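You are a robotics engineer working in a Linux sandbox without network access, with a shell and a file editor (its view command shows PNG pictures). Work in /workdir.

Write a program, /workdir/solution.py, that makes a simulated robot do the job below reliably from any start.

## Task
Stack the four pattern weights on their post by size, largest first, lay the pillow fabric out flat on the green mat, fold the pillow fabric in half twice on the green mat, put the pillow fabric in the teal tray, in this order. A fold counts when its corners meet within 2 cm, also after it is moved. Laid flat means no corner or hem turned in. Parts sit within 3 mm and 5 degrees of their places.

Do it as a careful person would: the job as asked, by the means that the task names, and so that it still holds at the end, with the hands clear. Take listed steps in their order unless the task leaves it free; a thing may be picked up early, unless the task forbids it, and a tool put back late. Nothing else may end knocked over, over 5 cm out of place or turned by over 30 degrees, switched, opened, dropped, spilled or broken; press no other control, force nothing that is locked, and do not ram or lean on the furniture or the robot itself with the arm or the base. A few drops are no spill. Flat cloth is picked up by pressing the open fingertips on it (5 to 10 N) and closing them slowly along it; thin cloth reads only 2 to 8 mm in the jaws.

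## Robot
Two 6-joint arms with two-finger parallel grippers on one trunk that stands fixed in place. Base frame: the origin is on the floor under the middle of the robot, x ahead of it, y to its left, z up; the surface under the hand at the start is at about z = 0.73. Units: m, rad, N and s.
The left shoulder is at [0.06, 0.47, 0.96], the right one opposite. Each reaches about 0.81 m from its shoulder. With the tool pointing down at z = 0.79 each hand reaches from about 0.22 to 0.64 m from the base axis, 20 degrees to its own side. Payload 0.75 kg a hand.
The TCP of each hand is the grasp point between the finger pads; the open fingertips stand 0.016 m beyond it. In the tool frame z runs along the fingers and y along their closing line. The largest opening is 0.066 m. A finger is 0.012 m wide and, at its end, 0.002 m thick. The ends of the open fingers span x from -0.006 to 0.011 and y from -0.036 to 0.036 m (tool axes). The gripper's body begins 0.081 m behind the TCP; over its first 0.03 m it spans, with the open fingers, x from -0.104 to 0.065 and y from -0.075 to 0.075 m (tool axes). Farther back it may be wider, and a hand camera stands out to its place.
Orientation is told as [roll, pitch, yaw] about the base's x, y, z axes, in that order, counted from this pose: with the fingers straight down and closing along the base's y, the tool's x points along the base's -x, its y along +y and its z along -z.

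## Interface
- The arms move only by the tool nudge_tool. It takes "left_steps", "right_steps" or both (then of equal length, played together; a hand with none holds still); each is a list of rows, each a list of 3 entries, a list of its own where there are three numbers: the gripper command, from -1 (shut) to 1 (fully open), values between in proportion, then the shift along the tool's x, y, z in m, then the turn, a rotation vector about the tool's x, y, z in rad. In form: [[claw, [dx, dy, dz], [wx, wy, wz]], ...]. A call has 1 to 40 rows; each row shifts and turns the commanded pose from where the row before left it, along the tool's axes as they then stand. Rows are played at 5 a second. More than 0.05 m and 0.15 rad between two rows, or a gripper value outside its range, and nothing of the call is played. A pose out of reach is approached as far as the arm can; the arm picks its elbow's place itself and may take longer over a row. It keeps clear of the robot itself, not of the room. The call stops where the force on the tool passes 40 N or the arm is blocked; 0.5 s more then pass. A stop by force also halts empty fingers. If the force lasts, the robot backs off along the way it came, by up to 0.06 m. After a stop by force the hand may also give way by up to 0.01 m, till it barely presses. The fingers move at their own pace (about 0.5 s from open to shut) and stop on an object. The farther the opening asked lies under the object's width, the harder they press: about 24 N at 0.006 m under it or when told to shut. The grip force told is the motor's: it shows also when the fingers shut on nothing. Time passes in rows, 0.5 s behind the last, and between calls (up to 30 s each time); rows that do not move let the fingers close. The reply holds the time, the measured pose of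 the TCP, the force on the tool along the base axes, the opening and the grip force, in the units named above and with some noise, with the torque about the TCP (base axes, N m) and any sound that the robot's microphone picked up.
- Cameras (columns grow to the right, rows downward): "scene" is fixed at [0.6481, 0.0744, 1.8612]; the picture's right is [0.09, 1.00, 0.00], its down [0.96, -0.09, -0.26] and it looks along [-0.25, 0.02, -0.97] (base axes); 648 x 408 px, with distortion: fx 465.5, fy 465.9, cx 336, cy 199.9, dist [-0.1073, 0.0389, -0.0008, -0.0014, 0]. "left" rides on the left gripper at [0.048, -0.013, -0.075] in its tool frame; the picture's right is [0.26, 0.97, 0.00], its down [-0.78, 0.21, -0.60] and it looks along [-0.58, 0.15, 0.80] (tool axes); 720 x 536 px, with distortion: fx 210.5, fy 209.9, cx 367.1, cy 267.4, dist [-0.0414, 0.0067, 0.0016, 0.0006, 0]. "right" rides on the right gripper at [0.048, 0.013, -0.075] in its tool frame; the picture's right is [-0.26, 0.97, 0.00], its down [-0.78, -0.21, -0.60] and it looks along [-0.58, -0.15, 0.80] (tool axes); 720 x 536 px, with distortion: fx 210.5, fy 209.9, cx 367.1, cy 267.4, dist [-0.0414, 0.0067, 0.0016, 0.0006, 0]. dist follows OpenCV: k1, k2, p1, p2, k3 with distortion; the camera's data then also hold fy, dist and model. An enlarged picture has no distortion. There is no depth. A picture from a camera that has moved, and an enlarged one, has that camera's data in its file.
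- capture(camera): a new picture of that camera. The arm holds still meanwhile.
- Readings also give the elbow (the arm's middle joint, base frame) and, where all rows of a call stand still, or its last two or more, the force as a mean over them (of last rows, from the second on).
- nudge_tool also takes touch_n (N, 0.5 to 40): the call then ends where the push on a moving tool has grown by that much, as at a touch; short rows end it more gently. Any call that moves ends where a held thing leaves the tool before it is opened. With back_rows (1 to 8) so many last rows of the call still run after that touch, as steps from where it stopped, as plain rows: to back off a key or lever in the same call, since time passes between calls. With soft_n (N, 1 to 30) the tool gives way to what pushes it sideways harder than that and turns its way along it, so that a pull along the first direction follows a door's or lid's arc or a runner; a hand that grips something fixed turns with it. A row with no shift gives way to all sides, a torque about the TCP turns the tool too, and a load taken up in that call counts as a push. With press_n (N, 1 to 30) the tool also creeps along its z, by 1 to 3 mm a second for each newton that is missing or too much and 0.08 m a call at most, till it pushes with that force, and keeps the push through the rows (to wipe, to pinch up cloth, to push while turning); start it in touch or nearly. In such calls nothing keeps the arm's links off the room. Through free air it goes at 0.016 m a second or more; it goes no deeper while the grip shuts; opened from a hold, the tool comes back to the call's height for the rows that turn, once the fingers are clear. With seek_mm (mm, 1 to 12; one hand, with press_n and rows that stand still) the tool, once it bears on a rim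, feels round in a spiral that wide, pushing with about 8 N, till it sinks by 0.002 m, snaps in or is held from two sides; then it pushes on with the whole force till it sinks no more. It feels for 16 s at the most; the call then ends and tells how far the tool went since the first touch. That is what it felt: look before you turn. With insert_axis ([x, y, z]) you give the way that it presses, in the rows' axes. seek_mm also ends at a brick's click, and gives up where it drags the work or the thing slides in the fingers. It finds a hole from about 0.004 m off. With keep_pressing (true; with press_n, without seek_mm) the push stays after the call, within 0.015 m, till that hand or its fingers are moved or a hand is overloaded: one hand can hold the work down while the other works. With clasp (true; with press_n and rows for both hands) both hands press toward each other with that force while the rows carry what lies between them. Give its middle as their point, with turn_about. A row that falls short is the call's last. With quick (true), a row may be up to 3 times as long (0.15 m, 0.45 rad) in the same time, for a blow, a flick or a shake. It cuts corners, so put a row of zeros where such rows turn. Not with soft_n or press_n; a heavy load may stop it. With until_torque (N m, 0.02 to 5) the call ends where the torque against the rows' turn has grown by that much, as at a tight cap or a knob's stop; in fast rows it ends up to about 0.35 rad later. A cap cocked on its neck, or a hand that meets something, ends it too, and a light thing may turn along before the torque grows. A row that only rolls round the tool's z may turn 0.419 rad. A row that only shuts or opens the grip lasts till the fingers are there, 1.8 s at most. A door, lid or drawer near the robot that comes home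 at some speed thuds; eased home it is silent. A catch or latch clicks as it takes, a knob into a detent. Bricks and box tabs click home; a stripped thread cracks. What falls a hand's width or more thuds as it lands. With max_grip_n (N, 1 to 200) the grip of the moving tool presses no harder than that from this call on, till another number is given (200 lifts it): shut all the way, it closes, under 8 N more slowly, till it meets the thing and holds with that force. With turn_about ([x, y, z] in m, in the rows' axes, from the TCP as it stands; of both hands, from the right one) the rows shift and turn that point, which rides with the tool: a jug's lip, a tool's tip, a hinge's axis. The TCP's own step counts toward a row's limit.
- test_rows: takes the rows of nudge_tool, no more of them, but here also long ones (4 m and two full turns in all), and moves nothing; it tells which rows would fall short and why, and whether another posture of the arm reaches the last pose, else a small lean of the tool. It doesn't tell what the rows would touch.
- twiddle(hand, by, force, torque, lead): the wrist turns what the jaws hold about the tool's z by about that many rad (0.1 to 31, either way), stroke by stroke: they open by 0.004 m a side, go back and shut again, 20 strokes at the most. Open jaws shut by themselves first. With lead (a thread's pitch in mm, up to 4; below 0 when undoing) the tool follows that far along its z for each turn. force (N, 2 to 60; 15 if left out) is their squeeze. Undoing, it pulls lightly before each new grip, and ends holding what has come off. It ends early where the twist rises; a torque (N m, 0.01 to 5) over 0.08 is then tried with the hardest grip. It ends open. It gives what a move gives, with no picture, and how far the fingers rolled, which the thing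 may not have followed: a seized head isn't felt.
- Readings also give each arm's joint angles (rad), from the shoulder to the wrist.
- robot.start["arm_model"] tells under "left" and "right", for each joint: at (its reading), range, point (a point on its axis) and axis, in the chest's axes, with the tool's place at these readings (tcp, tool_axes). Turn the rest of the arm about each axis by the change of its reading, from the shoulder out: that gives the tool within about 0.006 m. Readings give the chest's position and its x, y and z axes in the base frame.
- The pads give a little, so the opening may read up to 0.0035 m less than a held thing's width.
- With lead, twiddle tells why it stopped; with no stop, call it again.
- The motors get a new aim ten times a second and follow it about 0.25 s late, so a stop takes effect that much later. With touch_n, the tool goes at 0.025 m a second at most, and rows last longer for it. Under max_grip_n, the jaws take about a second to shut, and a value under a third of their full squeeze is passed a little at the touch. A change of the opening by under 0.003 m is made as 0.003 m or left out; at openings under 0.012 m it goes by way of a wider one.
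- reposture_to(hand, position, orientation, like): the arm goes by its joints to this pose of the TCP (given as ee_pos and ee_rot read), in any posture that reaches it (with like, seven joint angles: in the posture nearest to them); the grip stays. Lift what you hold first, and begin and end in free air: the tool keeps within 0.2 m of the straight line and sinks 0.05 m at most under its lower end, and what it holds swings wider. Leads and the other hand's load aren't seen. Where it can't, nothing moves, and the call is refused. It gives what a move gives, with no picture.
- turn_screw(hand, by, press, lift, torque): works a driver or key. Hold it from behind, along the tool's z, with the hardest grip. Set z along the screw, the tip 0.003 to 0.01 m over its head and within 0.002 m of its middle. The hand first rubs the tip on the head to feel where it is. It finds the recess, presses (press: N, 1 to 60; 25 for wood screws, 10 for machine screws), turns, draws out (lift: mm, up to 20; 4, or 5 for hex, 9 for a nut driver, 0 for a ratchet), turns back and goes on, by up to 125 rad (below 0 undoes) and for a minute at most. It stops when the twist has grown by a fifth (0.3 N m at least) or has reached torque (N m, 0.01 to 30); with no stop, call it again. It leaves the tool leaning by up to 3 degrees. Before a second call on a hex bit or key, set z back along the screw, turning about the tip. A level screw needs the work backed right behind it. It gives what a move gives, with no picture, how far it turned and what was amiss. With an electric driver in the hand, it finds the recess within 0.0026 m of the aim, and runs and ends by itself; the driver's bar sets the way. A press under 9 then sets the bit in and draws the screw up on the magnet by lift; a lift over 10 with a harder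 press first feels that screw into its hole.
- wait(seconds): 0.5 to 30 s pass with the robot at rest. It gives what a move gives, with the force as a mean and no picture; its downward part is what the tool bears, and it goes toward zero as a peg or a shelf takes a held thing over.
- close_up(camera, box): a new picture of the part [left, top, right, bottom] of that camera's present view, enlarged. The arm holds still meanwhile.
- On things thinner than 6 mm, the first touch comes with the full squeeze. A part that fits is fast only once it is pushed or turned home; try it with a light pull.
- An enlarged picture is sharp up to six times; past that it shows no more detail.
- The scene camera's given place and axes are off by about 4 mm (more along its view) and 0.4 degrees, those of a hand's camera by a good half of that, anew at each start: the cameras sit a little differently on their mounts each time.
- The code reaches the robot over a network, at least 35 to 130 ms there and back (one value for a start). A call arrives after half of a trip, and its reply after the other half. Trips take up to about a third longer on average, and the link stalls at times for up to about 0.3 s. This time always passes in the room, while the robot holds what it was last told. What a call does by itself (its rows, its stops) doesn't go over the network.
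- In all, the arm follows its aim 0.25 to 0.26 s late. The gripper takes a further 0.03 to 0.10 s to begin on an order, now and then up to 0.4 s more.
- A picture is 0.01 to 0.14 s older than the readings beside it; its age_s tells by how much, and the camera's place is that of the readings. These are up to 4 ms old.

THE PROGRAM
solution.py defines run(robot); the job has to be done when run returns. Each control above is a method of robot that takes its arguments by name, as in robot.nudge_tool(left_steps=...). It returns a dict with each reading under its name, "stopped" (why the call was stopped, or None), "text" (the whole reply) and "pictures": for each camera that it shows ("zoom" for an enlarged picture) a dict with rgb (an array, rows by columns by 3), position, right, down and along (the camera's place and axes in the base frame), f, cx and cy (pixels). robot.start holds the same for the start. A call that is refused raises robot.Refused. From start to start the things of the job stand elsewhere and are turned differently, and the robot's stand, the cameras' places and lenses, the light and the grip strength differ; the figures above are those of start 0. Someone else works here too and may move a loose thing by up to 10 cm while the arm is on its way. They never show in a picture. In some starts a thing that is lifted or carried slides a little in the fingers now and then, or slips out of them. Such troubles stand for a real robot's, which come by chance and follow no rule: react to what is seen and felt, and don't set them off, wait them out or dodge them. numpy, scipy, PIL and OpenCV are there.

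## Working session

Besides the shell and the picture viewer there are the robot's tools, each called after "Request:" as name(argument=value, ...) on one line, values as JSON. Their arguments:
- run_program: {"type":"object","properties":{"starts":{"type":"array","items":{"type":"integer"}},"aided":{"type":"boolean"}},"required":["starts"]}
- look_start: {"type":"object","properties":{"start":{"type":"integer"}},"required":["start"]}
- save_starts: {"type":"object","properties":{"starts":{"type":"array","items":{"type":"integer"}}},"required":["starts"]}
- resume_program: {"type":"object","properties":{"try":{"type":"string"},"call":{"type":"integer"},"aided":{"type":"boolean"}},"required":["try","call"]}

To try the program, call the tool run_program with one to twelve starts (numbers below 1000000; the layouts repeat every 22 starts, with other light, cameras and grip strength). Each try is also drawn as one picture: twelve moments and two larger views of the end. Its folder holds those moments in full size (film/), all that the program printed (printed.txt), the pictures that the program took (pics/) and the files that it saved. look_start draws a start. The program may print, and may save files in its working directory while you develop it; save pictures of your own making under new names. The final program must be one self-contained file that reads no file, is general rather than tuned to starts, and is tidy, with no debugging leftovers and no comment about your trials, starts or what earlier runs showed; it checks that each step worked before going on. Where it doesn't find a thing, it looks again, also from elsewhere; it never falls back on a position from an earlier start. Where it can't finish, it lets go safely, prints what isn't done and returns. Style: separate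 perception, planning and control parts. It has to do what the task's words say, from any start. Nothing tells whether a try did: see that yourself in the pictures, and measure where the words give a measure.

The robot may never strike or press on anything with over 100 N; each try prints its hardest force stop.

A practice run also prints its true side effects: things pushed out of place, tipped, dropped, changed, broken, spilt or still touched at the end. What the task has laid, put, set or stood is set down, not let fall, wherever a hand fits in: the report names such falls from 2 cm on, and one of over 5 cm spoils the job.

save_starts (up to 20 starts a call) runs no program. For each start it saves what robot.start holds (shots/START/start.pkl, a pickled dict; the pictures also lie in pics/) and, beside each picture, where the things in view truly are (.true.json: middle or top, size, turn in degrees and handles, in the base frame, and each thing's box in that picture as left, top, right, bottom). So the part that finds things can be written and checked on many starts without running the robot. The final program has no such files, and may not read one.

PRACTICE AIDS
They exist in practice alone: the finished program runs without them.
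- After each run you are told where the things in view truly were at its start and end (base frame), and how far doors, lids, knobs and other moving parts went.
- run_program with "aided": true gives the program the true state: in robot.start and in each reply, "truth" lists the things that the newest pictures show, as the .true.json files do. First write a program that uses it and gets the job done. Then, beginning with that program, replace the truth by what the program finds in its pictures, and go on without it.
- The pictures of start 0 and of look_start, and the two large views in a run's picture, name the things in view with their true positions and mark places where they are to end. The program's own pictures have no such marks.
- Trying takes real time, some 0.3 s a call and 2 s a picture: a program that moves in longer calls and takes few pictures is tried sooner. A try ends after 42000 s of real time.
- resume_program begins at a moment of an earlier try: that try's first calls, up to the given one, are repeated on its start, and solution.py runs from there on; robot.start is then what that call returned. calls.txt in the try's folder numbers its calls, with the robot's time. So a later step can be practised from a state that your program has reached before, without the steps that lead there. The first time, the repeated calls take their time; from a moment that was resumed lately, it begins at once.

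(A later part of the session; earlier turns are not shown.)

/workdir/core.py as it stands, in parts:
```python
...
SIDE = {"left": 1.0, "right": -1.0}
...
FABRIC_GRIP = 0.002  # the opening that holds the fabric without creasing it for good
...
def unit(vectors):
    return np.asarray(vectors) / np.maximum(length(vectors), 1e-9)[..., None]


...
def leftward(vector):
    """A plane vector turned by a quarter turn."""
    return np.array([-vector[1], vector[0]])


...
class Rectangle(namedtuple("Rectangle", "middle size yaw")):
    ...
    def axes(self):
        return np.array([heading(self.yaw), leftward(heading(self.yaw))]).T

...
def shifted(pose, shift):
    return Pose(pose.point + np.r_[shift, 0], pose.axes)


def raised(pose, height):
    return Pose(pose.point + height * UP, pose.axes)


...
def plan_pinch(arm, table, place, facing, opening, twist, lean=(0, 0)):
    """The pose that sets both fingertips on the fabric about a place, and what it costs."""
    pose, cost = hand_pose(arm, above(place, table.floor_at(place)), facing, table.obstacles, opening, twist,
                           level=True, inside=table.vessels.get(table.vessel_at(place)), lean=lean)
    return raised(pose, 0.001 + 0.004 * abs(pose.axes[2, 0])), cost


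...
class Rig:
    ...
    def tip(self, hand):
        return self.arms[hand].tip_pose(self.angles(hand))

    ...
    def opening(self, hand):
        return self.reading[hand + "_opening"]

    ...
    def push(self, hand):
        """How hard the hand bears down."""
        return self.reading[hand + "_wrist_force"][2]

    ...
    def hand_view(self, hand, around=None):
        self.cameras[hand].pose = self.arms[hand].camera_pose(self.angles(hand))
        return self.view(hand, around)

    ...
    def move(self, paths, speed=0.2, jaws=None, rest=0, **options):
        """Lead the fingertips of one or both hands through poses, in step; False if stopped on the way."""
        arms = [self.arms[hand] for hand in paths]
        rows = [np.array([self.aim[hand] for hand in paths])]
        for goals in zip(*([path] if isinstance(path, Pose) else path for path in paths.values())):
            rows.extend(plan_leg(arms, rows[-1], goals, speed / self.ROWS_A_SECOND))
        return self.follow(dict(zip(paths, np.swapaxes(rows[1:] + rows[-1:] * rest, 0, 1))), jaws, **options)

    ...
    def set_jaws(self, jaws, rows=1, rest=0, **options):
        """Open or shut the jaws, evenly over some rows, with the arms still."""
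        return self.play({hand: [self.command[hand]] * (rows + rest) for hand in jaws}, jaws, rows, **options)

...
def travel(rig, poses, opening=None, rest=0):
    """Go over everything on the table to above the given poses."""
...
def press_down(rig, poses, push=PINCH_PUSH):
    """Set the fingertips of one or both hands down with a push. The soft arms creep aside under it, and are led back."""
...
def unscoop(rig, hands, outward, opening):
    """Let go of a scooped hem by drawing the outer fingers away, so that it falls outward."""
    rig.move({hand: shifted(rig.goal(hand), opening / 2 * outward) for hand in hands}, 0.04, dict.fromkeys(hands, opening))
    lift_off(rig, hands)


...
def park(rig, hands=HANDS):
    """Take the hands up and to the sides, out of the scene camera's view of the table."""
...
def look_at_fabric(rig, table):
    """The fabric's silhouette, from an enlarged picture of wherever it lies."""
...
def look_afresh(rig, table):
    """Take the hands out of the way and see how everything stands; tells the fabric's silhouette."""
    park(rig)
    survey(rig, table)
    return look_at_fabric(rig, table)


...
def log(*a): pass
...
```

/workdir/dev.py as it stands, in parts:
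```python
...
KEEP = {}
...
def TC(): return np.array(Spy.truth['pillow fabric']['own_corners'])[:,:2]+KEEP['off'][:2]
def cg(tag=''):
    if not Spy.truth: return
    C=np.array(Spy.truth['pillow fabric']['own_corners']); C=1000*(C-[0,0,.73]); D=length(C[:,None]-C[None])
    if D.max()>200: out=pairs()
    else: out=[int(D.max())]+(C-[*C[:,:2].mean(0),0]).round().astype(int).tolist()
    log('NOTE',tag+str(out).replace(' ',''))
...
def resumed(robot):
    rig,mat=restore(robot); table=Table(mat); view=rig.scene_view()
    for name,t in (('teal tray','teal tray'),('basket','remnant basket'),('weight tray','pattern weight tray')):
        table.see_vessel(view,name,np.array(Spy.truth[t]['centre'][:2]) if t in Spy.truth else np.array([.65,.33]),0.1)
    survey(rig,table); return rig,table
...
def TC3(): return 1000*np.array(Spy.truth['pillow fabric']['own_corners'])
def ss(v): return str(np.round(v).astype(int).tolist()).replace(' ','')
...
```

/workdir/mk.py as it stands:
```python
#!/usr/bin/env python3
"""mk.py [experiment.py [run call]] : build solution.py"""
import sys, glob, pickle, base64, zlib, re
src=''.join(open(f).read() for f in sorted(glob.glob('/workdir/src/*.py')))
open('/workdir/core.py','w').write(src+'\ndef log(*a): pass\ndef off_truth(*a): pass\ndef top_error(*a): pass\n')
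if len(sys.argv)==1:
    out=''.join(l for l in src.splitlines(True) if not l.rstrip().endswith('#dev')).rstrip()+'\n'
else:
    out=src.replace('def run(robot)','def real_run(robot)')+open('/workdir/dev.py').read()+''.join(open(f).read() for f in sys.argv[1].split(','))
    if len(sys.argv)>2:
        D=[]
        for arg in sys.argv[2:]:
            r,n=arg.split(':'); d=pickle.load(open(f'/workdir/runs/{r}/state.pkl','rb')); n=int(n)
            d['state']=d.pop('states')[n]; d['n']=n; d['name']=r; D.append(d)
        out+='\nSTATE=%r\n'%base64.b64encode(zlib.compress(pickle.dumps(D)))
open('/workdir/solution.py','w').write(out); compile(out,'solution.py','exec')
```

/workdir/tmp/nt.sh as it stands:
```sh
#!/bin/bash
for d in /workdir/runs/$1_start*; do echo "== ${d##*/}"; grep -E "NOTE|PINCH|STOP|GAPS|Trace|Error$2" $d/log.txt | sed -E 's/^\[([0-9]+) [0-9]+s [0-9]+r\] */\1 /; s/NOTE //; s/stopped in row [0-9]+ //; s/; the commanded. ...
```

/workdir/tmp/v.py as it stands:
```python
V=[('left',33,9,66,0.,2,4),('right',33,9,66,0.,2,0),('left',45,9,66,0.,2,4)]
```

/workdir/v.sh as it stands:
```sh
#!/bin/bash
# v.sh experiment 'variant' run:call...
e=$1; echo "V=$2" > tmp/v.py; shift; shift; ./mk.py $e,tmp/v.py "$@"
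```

View /workdir/tmp/a.png

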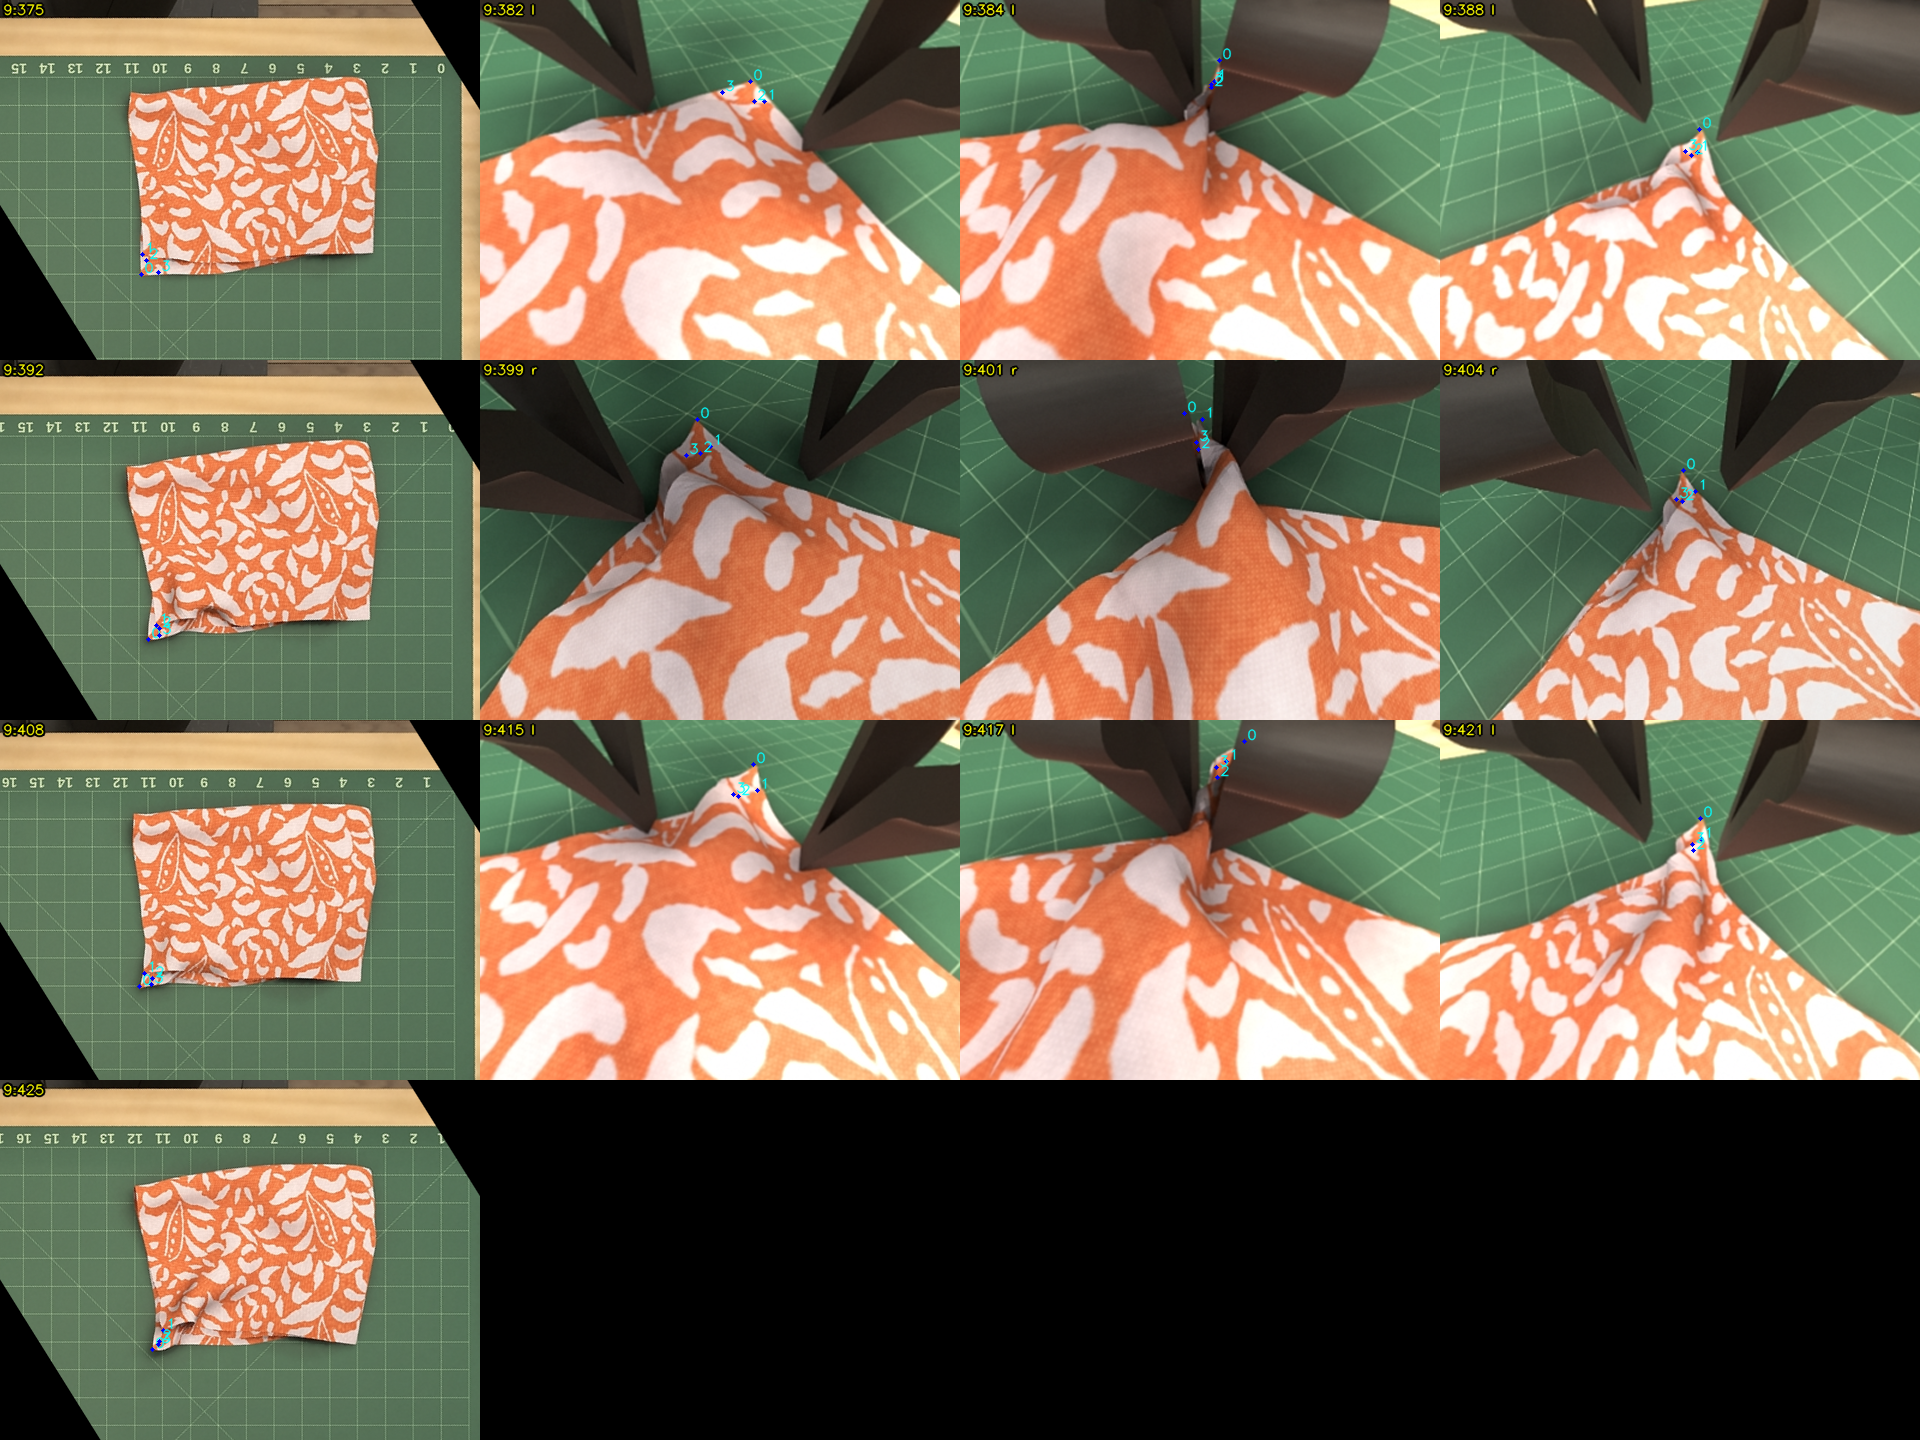

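```bash
cd /workdir; grep -H "FOLD\|NOTE SW" runs/069_start*/log.txt | sed 's/runs\/069_//; s/log.txt//' | cut -c1-110; cat > e50.py <<'E'
def tug(rig,table,w,push,ia,ib,lift,d,p2):
    w,ia,ib,lift,d=np.array([w,ia,ib,lift,d])/1000
    B=TC3(); top,low=((1,2),(0,3)) if B[1,2]+B[2,2]>B[0,2]+B[3,2] or KEEP.get('top') else ((3,0),(2,1))
    c=TC()[top[0]]; way=unit(c-TC()[top[1]]); h='left' if way[1]>0 else 'right'; ahead=-SIDE[h]*leftward(way); place=c-ia*way-ib*ahead
    pose,cost=plan_pinch(rig.arms[h],table,place,ahead,w,0.0)
    travel(rig,{h:pose},w); press_down(rig,{h:pose},push); F=rig.push(h)
    rig.set_jaws({h:FABRIC_GRIP},rows=5); cg('shut')
    rig.move({h:raised(pose,lift)},speed=0.05,rest=1); rig.hand_view(h); log('NOTE F',round(F),'o',rig.opening(h)); cg('up')
    end=shifted(pose,d*way)
    rig.move({h:[raised(end,lift),raised(end,0.006)]},speed=0.04,rest=1); cg('dn')
    if p2: press_down(rig,{h:end},p2)
    unscoop(rig,[h],way,w); rig.hand_view(h); cg('end')
def main(robot):
    rig,table=resumed(robot); cg(); look_at_fabric(rig,table); KEEP['top']=1
    for v in V: log('NOTE',ss(v)); tug(rig,table,*v); look_afresh(rig,table)
E
n=$(grep "FOLD" runs/069_start7/log.txt | head -1 | sed -E 's/^\[([0-9]+).*/\1/'); echo $n;  ./v.sh e50.py "[(30,9,45,20,15,-5,0),(30,9,45,20,15,0,0),(40,9,45,20,15,0,0)]" 069_start7:$n
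```

```text
start2/:[257 352s 1022r] NOTE FOLD[[-12,11,10],[1,-9,1]]
start2/:[270 373s 1073r] NOTE SW[[-9,-13,14],[-9,-2,2]]
start2/:[295 406s 1202r] NOTE FOLD[45,[25,5,3],[-1,0,5],[-16,-15,1],[-7,10,3]]
start2/:[311 432s 1295r] NOTE FOLD[48,[16,4,5],[-5,6,9],[-21,-13,32],[11,2,5]]
start7/:[156 222s 623r] NOTE FOLD[[0,16,1],[-2,-14,2]]
start7/:[169 243s 686r] NOTE SW[[16,3,1],[-14,1,2]]
start7/:[191 277s 831r] NOTE FOLD[40,[12,-9,1],[-18,-5,2],[-8,-4,1],[14,18,1]]
start7/:[207 309s 961r] NOTE FOLD[44,[11,-8,5],[-13,-3,10],[-13,-12,16],[14,22,5]]
start9/:[336 456s 1102r] NOTE FOLD[[-4,11,1],[-2,-9,2]]
start9/:[347 474s 1141r] NOTE SW[[10,4,1],[-10,3,2]]
start9/:[368 500s 1250r] NOTE FOLD[34,[8,-10,3],[-18,-6,2],[0,0,1],[10,16,1]]
start9/:[385 526s 1344r] NOTE FOLD[41,[10,-5,8],[-10,-1,8],[-10,-12,23],[10,19,5]]
156
```

Request:
resume_program(try="069_start7", call=156, aided=true)

```text
start 7: the program ran to its end; ended at 296 s after 57 calls; force stops 0; side effects: none; picture: runs/087_start7/film.png
truly, at the start (base frame, m): weight post middle [0.573, -0.366, 0.772], turned 131.0 degrees; large pattern weight middle [0.403, -0.447, 0.744], turned -94.0 degrees; medium pattern weight middle [0.324, -0.37, 0.744], turned 111.0 degrees; small pattern weight middle [0.325, -0.443, 0.744], turned 1.0 degrees; tiny pattern weight middle [0.408, -0.371, 0.744], turned -94.0 degrees; pillow fabric middle [0.65, 0.318, 0.753], its own corners [[0.746, 0.395, 0.745], [0.574, 0.422, 0.739], [0.54, 0.251, 0.739], [0.741, 0.222, 0.747]], 27% lying open; green mat top [0.475, -0.025, 0.73], turned 90.0 degrees; fabric tray top [0.394, 0.366, 0.734], turned -94.0 degrees; pattern weight tray middle [0.358, -0.414, 0.736], turned -94.0 degrees; teal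 tray middle [0.394, 0.366, 0.75], turned -94.0 degrees; remnant basket middle [0.65, 0.315, 0.76], turned -100.0 degrees
truly, at the end (base frame, m): weight post middle [0.573, -0.366, 0.772], turned 131.0 degrees; large pattern weight middle [0.403, -0.447, 0.744], turned -94.0 degrees; medium pattern weight middle [0.324, -0.37, 0.744], turned 111.0 degrees; small pattern weight middle [0.325, -0.443, 0.744], turned 1.0 degrees; tiny pattern weight middle [0.408, -0.371, 0.744], turned -94.0 degrees; pillow fabric middle [0.419, 0.013, 0.732], its own corners [[0.506, 0.185, 0.731], [0.504, 0.175, 0.732], [0.551, -0.122, 0.731], [0.535, -0.125, 0.731]], 52% lying open; green mat top [0.475, -0.025, 0.73], turned 90.0 degrees; fabric tray top [0.394, 0.366, 0.734], turned -94.0 degrees; teal tray middle [0.394, 0.366, 0.75], turned -94.0 degrees; pattern weight tray middle [0.358, -0.414, 0.736], turned -94.0 degrees
```

```bash
cd /workdir; tmp/nt.sh 087; R=0.2 python3 tmp/hv.py 087 4 7:156-500
```

```text
== 087_start7
158 [2,14,-1][0,16,0]|160 [30,9,45,20,15,-5,0]|167 shut[1,11,2][-1,16,0]|169 F 15 o 0.0021|169 up[-1,13,-1][-1,16,0]|170 dn[-1,13,-1][-1,16,0]|173 end[-1,13,-1][-1,16,0]|177 [30,9,45,20,15,0,0]|184 STOP (left hand): LT|185 shut[1,13,-1][-1,16,0]|187 F 8 o 0.0021|187 up[1,12,-1][-1,16,0]|188 dn[1,12,-1][-1,16,0]|191 end[0,12,-1][-1,15,0]|197 [40,9,45,20,15,0,0]|203 shut[1,23,1][-14,0,0]|205 F 6 o 0.0025|205 up[3,27,1][-17,-3,0]|206 dn[2,28,-1][-16,-3,0]|209 end[2,10,-1][-16,-3,0]|
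```

View /workdir/tmp/a.png

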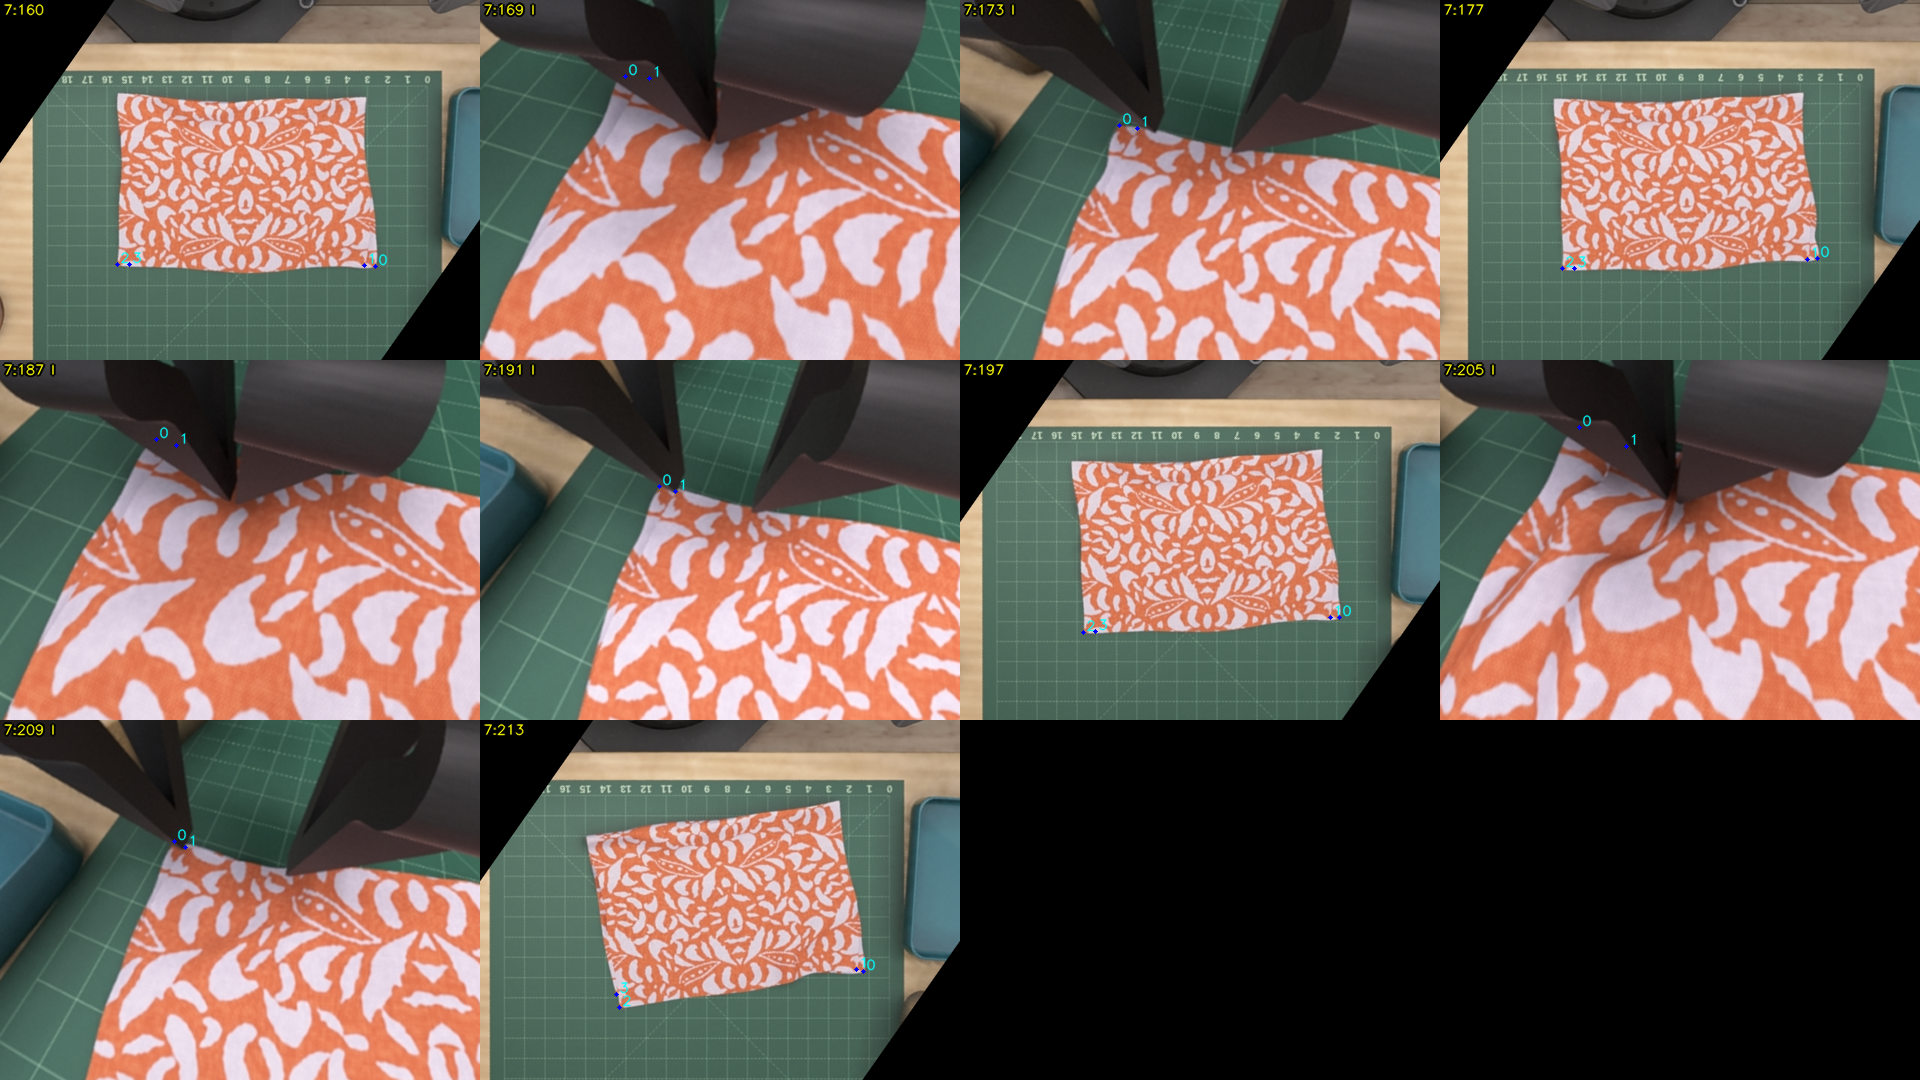

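```bash
cd /workdir; cat > e48.py <<'E'
def tug(rig,table,w,push,ix,iy,lift,d):
    h='right'; w,ix,iy,lift,d=np.array([w,ix,iy,lift,d])/1000
    seen=look_at_fabric(rig,table); X,Y=seen.box.axes.T; place=TC()[1]-ix*X+iy*Y
    pose,cost=plan_pinch(rig.arms[h],table,place,Y,w,0.0)
    travel(rig,{h:pose},w); press_down(rig,{h:pose},push); F=rig.push(h)
    rig.set_jaws({h:FABRIC_GRIP},rows=5); cg('shut')
    end=shifted(rig.tip(h),d*X)._replace(axes=pose.axes)
    rig.move({h:raised(end,lift)},speed=0.05,rest=1); rig.hand_view(h); log('NOTE F',round(F),'o',rig.opening(h)); cg('up')
    unscoop(rig,[h],X,w); rig.hand_view(h); cg('end'); park(rig)
def main(robot):
    rig,table=resumed(robot); cg()
    for v in V: log('NOTE',ss(v)); tug(rig,table,*v)
    look_afresh(rig,table)
E
./v.sh e48.py "[(44,10,35,20,8,0),(44,10,35,20,8,0)]" 077_start9:371 066_start8:203
```

```text
(no output)
```

Request:
resume_program(try="077_start9", call=371, aided=true)

```text
start 9: the program ran to its end; ended at 556 s after 38 calls; force stops 0; side effects: none; picture: runs/088_start9/film.png
truly, at the start (base frame, m): weight post middle [0.588, -0.411, 0.772], turned -172.0 degrees; large pattern weight middle [0.381, -0.424, 0.744], turned 70.0 degrees; medium pattern weight middle [0.339, -0.336, 0.744], turned -109.0 degrees; small pattern weight middle [0.313, -0.41, 0.744], turned -109.0 degrees; tiny pattern weight middle [0.429, -0.358, 0.744], turned -109.0 degrees; pillow fabric middle [0.633, 0.353, 0.753], its own corners [[0.741, 0.412, 0.745], [0.577, 0.468, 0.739], [0.514, 0.306, 0.739], [0.706, 0.242, 0.747]], 27% lying open; green mat top [0.475, -0.025, 0.73], turned 90.0 degrees; fabric tray top [0.367, 0.395, 0.734], turned -91.0 degrees; pattern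 weight tray middle [0.37, -0.387, 0.736], turned -109.0 degrees
truly, at the end (base frame, m): weight post middle [0.588, -0.411, 0.772], turned -172.0 degrees; large pattern weight middle [0.381, -0.424, 0.744], turned 70.0 degrees; medium pattern weight middle [0.339, -0.336, 0.744], turned -109.0 degrees; small pattern weight middle [0.313, -0.41, 0.744], turned -109.0 degrees; tiny pattern weight middle [0.429, -0.358, 0.744], turned -109.0 degrees; pillow fabric middle [0.386, 0.045, 0.737], its own corners [[0.489, -0.041, 0.731], [0.448, -0.051, 0.733], [0.475, -0.034, 0.731], [0.485, -0.021, 0.731]], 26% lying open; green mat top [0.475, -0.025, 0.73], turned 90.0 degrees; fabric tray top [0.367, 0.395, 0.734], turned -91.0 degrees; teal tray middle [0.367, 0.395, 0.75], turned -91.0 degrees; pattern weight tray middle [0.37, -0.387, 0.736], turned -109.0 degrees
```

Request:
resume_program(try="066_start8", call=203, aided=true)

```text
start 8: the program ran to its end; ended at 323 s after 34 calls; force stops 0; side effects: none; picture: runs/089_start8/film.png
truly, at the start (base frame, m): weight post middle [0.56, -0.364, 0.772], turned -36.0 degrees; large pattern weight middle [0.422, -0.431, 0.744], turned -90.0 degrees; medium pattern weight middle [0.329, -0.364, 0.744], turned -90.0 degrees; small pattern weight middle [0.329, -0.442, 0.744], turned -90.0 degrees; tiny pattern weight middle [0.407, -0.353, 0.744], turned -172.0 degrees; pillow fabric middle [0.647, 0.311, 0.753], its own corners [[0.718, 0.412, 0.745], [0.546, 0.39, 0.739], [0.56, 0.217, 0.739], [0.761, 0.244, 0.747]], 28% lying open; green mat top [0.475, -0.025, 0.73], turned 90.0 degrees; fabric tray top [0.398, 0.363, 0.734], turned -87.0 degrees; pattern weight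 tray middle [0.375, -0.401, 0.736], turned -90.0 degrees
truly, at the end (base frame, m): weight post middle [0.56, -0.364, 0.772], turned -36.0 degrees; large pattern weight middle [0.422, -0.431, 0.744], turned -90.0 degrees; medium pattern weight middle [0.329, -0.364, 0.744], turned -90.0 degrees; small pattern weight middle [0.329, -0.442, 0.744], turned -90.0 degrees; tiny pattern weight middle [0.407, -0.353, 0.744], turned -172.0 degrees; pillow fabric middle [0.445, 0.037, 0.735], its own corners [[0.518, -0.075, 0.731], [0.504, -0.07, 0.743], [0.521, -0.053, 0.731], [0.527, -0.044, 0.731]], 26% lying open; green mat top [0.475, -0.025, 0.73], turned 90.0 degrees; fabric tray top [0.398, 0.363, 0.734], turned -87.0 degrees; pattern weight tray middle [0.375, -0.401, 0.736], turned -90.0 degrees; teal tray middle [0.398, 0.363, 0.75], turned -87.0 degrees
```

```bash
cd /workdir; tmp/nt.sh 088; tmp/nt.sh 089; R=0.2 python3 tmp/hv.py 088 4 9:371-500 089:8:203-400
```

```text
== 088_start9
373 [21,[8,-5,1],[-10,-4,2],[-5,0,1],[6,10,1]]|373 [44,10,35,20,8,0]|382 STOP (right hand): LT|383 shut[47,[16,-8,1],[-30,1,11],[2,-2,1],[11,8,1]]|385 F 8 o 0.002|385 up[49,[17,-9,1],[-31,3,5],[3,-3,1],[12,8,1]]|388 end[29,[12,-5,1],[-16,-8,2],[-2,2,1],[6,12,1]]|391 [44,10,35,20,8,0]|399 shut[59,[16,-5,1],[-36,-14,1],[4,4,1],[15,16,1]]|401 F 8 o 0.0023|401 up[63,[18,-4,1],[-40,-15,8],[6,3,1],[16,16,1]]|404 end[47,[15,-4,1],[-26,-14,3],[1,3,1],[11,16,1]]|
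== 089_start8
205 [19,[6,-6,1],[-12,-2,3],[0,0,1],[5,8,1]]|205 [44,10,35,20,8,0]|213 shut[48,[-18,-7,27],[-14,0,10],[13,0,1],[20,7,1]]|215 F 11 o 0.003|215 up[48,[-11,-13,31],[-19,2,12],[12,2,1],[19,10,1]]|218 end[35,[4,-12,1],[-18,-8,8],[4,6,1],[10,14,1]]|219 [44,10,35,20,8,0]|227 shut[51,[-1,-17,1],[-29,-5,4],[11,6,1],[18,15,1]]|229 F 9 o 0.0028|229 up[56,[0,-16,1],[-32,-7,3],[14,7,1],[20,15,1]]|232 end[36,[0,-14,1],[-14,-10,13],[4,8,1],[10,16,1]]|
```

View /workdir/tmp/a.png

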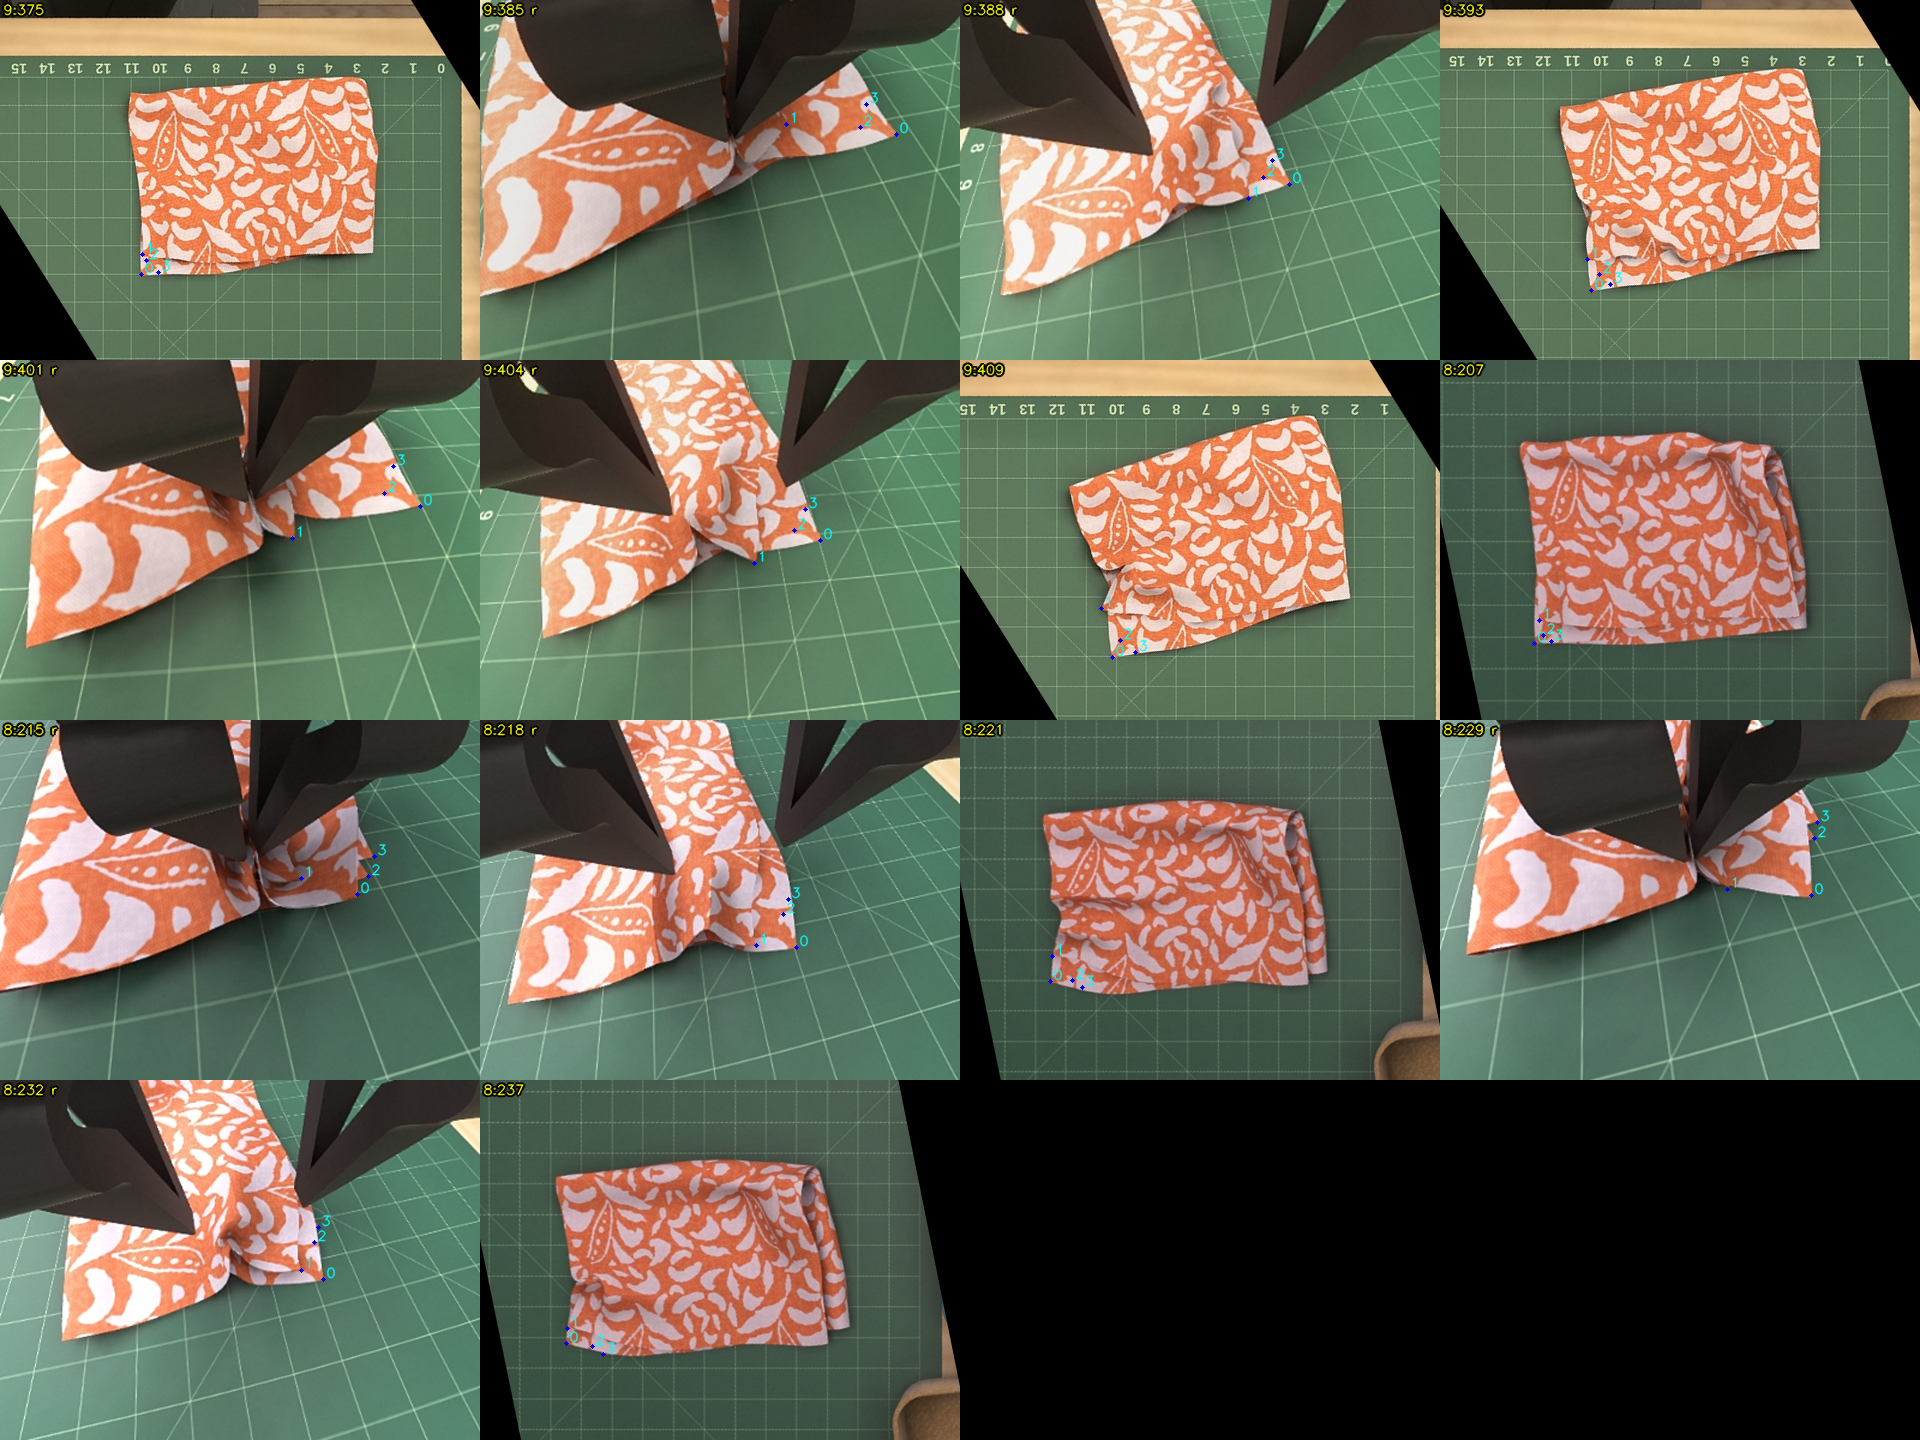

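```bash
cd /workdir; for s in 0 1 4 6 11 12 2; do echo "== $s"; grep -E "NOTE|PINCH|STOP|GAPS" runs/069_start$s/log.txt | sed -E 's/^\[([0-9]+) [0-9]+s [0-9]+r\] */\1 /; s/NOTE //; s/stopped in row [0-9]+ //; s/; the commanded.*//; s/the held thing left the tool/LT/; s/PINCHED (.)[a-z]+ /P\1/; s/the force on the tool passed its limit at//; s/\(the readings.*stop\)//' | cut -c1-70 | tr '\n' '|' | cut -c1-1700; echo; done
```

```text
== 0
39 GAPS [173, 174, 203, 173, 251, 260]|39 xxxx 19 -263|44 Pl0.0025|57 tip [337,282,169,202][-5,6,3]|57 -18|61 Pr0.0016|71 l1:357 r0:23 c1:118|79 Pl0.0026|85 dis 148 c3:2 c2:96|99 tip [389,56,54,392][-15,-4,9]|99 89|108 tip [415,77,99,404][1,-11,8]|108 90|117 tip [387,55,55,389][2,9,2]|117 -55|126 tip [380,57,46,405][-6,4,4]|126 -15|130 Pr0.002|140 no corner l1:531 r3:28|151 tip [220,454,382,23][-16,6,17]|151 -29|155 Pl0.0017|165 no corner l1:37 r0:461|176 tip [392,31,189,443][-21,-5,16]|176 -6|180 Pr0.0018|190 l2:417 r3:39 c2:2|198 STOP (left hand): LT|199 Pl0.0021|207 dis 113 c3:89 c1:48|210 MISHAP the fabric shows no long hem|219 GAPS [302, 166, 383, 65, 406, 259]|219 xxxx 10 -37|227 Pl0.002|228 FAILED time|

== 1
39 GAPS [173, 173, 202, 172, 250, 259]|39 xxxx 18 -271|44 Pl0.002|57 tip [329,307,200,178][3,5,1]|57 -33|66 tip [329,311,201,177][-8,6,3]|66 -9|70 Pr0.0017|80 no corner l1:445 r0:21|91 tip [21,358,472,222][-6,-3,4]|91 62|100 tip [10,346,479,253][-21,-8,10]|100 -86|109 tip [17,362,479,235][-13,8,17]|109 -52|118 tip [6,379,499,252][12,2,18]|118 -48|122 Pl0.0017|132 l2:42 r3:434 c3:2|140 Pr0.002|146 dis 263 c0:2 c1:83|160 tip [212,167,376,21][-25,1,2]|160 -33|169 tip [213,169,377,25][-20,-8,2]|169 33|178 tip [220,169,375,29][-33,-13,1]|178 38|182 Pl0.0017|192 l2:31 r0:364 c0:11|199 Pr0.0027|205 dis 162 c3:7 c2:123|219 tip [16,367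,468,220][4,-8,0]|219 54|228 tip [20,367,473,228][-27,-1,14]|228 -31|232 Pl0.0017|242 no corner l2:38 r3:471|242 MISHAP the fabric shows no long hem|251 GAPS [196, 182, 334, 109, 376, 161]|251 xxxx 31 20|251 FAILED time|

== 4
39 GAPS [173, 174, 203, 173, 251, 260]|39 xxxx 22 -267|44 Pl0.0022|57 tip [354,303,158,218][3,6,2]|57 -14|61 Pr0.0014|71 l1:362 r0:20 c1:1|80 Pl0.0018|86 dis 134 c3:14 c2:77|98 GAPS [387, 303, 252, 290, 405, 456]|98 xxxx 21 4|98 relay -1|104 Pr0.0022|112 Pl0.0022|118 dis 252 c1:1 c2:84|118 MISHAP a corner has slipped out|125 GAPS [206, 254, 219, 129, 166, 81]|125 xxxx 15 -50|133 Pr0.0029|145 tip [200,240,-20,208][2,-3,0]|145 46|154 tip [204,240,-19,207][-23,-9,17]|154 -63|163 tip [203,243,-19,207][9,-4,0]|163 52|172 tip [203,242,-20,209][-3,-1,0]|172 11|176 Pl0.0014|186 l1:36 r0:401 c0:3|194 Pr0.0022|200 dis 30 c3:15 c2:2|212 GAPS [404, 298, 422, 292, 532, 481]|212 xxox 14 8|212 relay 1|219 Pr0.0022|230 Pl0.0022|236 dis 0 c0:1 c1:3|238 STOP (left hand): LT|253 GAPS [430, 304, 420, 296, 541, 498]|253 oxoo 8 0|253 FAILED time|

== 6
39 GAPS [173, 173, 203, 173, 251, 259]|39 xxxx 18 -223|44 Pl0.0022|57 tip [343,269,155,212][-2,5,12]|57 4|61 Pr0.0015|71 l3:444 r0:31 c3:2|80 Pl0.0019|86 dis 159 c1:15 c2:61|100 tip [270,453,347,9][-3,-1,3]|100 -38|109 tip [264,460,355,17][-14,-1,4]|109 45|118 tip [267,451,345,3][-42,8,15]|118 88|127 tip [248,474,384,-9][2,-1,0]|127 -75|136 tip [268,456,353,-6][2,1,1]|136 57|140 Pr0.0|151 tip [254,469,376,-10][15,0,-2]|151 47|155 Pr0.0|158 MISHAP no corner of the fabric hangs free|167 GAPS [105, 94, 359, 186, 173, 287]|167 xxxx 10 30|174 Pr0.0022|186 tip [453,215,29,351][8,1,0]|186 -45|195 tip [460,212,28,363][-4,3,3]|195 -31|199 Pl0.0019|209 no corner l0:19 r1:436|220 tip [18,356,482,179][-4,-2,2]|220 -4|224 Pr0.0015|234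 no corner l3:481 r2:23|245 tip [472,218,14,357][13,-5,13]|245 42|254 tip [476,202,9,364][0,1,2]|254 48|263 tip [470,195,-3,384][-36,17,15]|263 -43|272 tip [478,205,5,364][26,-3,15]|272 46|276 Pl0.0019|286 l0:44 r1:419 c1:2|293 Pr0.0022|299 dis 89 c2:2 c3:36|311 GAPS [424, 308, 402, 274, 540, 467]|311 ooxo 9 -17|311 FAILED time|

== 11
39 GAPS [173, 173, 202, 173, 250, 259]|39 xxxx 16 -271|44 Pl0.002|57 tip [344,288,175,205][4,8,4]|57 -45|66 tip [341,284,167,213][2,8,2]|66 -44|75 tip [339,279,161,221][1,11,3]|75 -37|79 Pr0.0017|89 l1:380 r0:22 c1:12|96 STOP (left hand): LT|98 Pl0.0024|106 dis 0 c3:2 c2:2|118 GAPS [397, 298, 434, 304, 542, 484]|118 xoox 14 21|118 relay 1|126 STOP (right hand): LT|127 Pr0.002|139 Pl0.002|145 dis 30 c0:3 c1:12|157 GAPS [416, 297, 431, 310, 547, 493]|157 ooox 6 1|157 relay 1|166 STOP (right hand): LT|167 Pr0.002|180 Pl0.0024|186 dis 67 c0:28 c1:15|198 GAPS [414, 293, 425, 247, 500, 497]|198 xoox 7 11|198 stretch 1 2|211 GAPS [413, 298, 432, 246, 502, 501]|211 xoox 7 9|211 relay 1|220 Pr0.0044|230 Pl0.0024|236 dis 70 c0:28 c1:15|249 GAPS [410, 299, 431, 234, 503, 490]|249 xoox 11 -2|249 relay 1|255 Pr0.0024|266 Pl0.0017|272 dis 30 c0:2 c1:13|285 GAPS [422, 295, 425, 306, 540, 497]|285 ooox 8 11|285 FAILED time|

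== 12
39 GAPS [172, 174, 201, 173, 250, 259]|39 xxxx 29 -277|44 Pl0.0021|57 tip [352,300,178,207][7,8,3]|57 0|61 Pr0.0014|71 l1:364 r0:21 c1:2|79 Pl0.0024|85 dis 0 c3:2 c2:2|97 GAPS [390, 297, 435, 303, 537, 480]|97 xoox 20 3|97 relay 1|106 Pr0.0032|116 STOP (left hand): LT|118 Pl0.0021|122 STOP (right hand): LT|129 dis 30 c0:3 c1:15|140 GAPS [417, 298, 435, 306, 545, 498]|140 ooox 8 21|140 relay 1|149 Pr0.0021|160 Pl0.0024|166 dis 30 c0:2 c1:15|177 GAPS [418, 295, 430, 307, 540, 499]|177 ooox 8 28|177 relay 1|185 STOP (right hand): LT|187 Pr0.0021|199 Pl0.0024|205 dis 30 c0:2 c1:16|216 GAPS [419, 299, 429, 308, 543, 499]|216 ooox 8 20|216 relay 1|224 STOP (right hand): LT|226 Pr0.0018|238 Pl0.0024|244 dis 30 c0:2 c1:15|257 GAPS [418, 299, 434, 308, 547, 498]|257 ooox 6 20|257 FAILED time|

== 2
39 GAPS [173, 173, 201, 173, 250, 259]|39 xxxx 15 -234|44 Pl0.0024|57 tip [331,290,173,196][-6,11,19]|57 -39|66 tip [328,289,170,202][-4,6,4]|66 -16|70 Pr0.0014|80 l1:365 r0:22 c1:2|88 Pl0.0024|94 dis 30 c3:15 c2:3|107 GAPS [411, 300, 418, 292, 534, 483]|107 xxoo 17 9|107 relay 1|116 Pr0.0027|127 Pl0.0024|133 dis 60 c0:14 c1:3|135 STOP (right hand): LT|150 GAPS [431, 301, 415, 289, 539, 491]|150 oxoo 3 -7|150 relay -1|156 Pr0.0024|165 STOP (left hand): LT|167 Pl0.0024|175 dis 0 c3:3 c2:3|188 GAPS [430, 301, 428, 299, 537, 509]|188 oooo 6 10|188 FLAT 247|188 GAPS [430, 301, 428, 299, 537, 509]|200 GAPS [416, 309, 418, 301, 513, 520]|212 GAPS [430, 308, 428, 304, 534, 519]|224 GAPS [418, 309, 423, 304, 518, 521]|235 GAPS [418, 310, 426, 306, 524, 520]|243 Pl0.0024|244 Pr0.0024|246 [[8,-10,22],[3,-9,28]]|249 [[13,-11,11],[1,-9,1]]|257 FOLD[[-12,11,10],[1,-9,1]]|257 size 10.0 14.0 1.019|270 SW[[-9,-13,14],[-9,-2,2]]|277 STOP (left hand): LT|279 Pl0.0082|280 Pr0.0034|282 [51,[23,-1,19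],[19,3,46],[-16,-6,26],[-25,3,20]]|287 [44,[25,4,4],[-1,0,5],[-16,-14,1],[-7,10,3]]|295 FOLD[45,[25,5,3],[-1,0,5],[-16,-15,1],[-7,10,3]]|295 size 20.0 16.0 1.094|302 Pl0.0034|311 FOLD[48,[16,4,5],[-5,6,9],[-21,-13,32],[11,2,5]]|311 size 26.0 7.0 1.118|311 in 5|311 DONE 432|
```

```bash
cd /workdir; R=0.33 python3 tmp/hv.py 069 4 12:61-177
```

```text
(no output)
```

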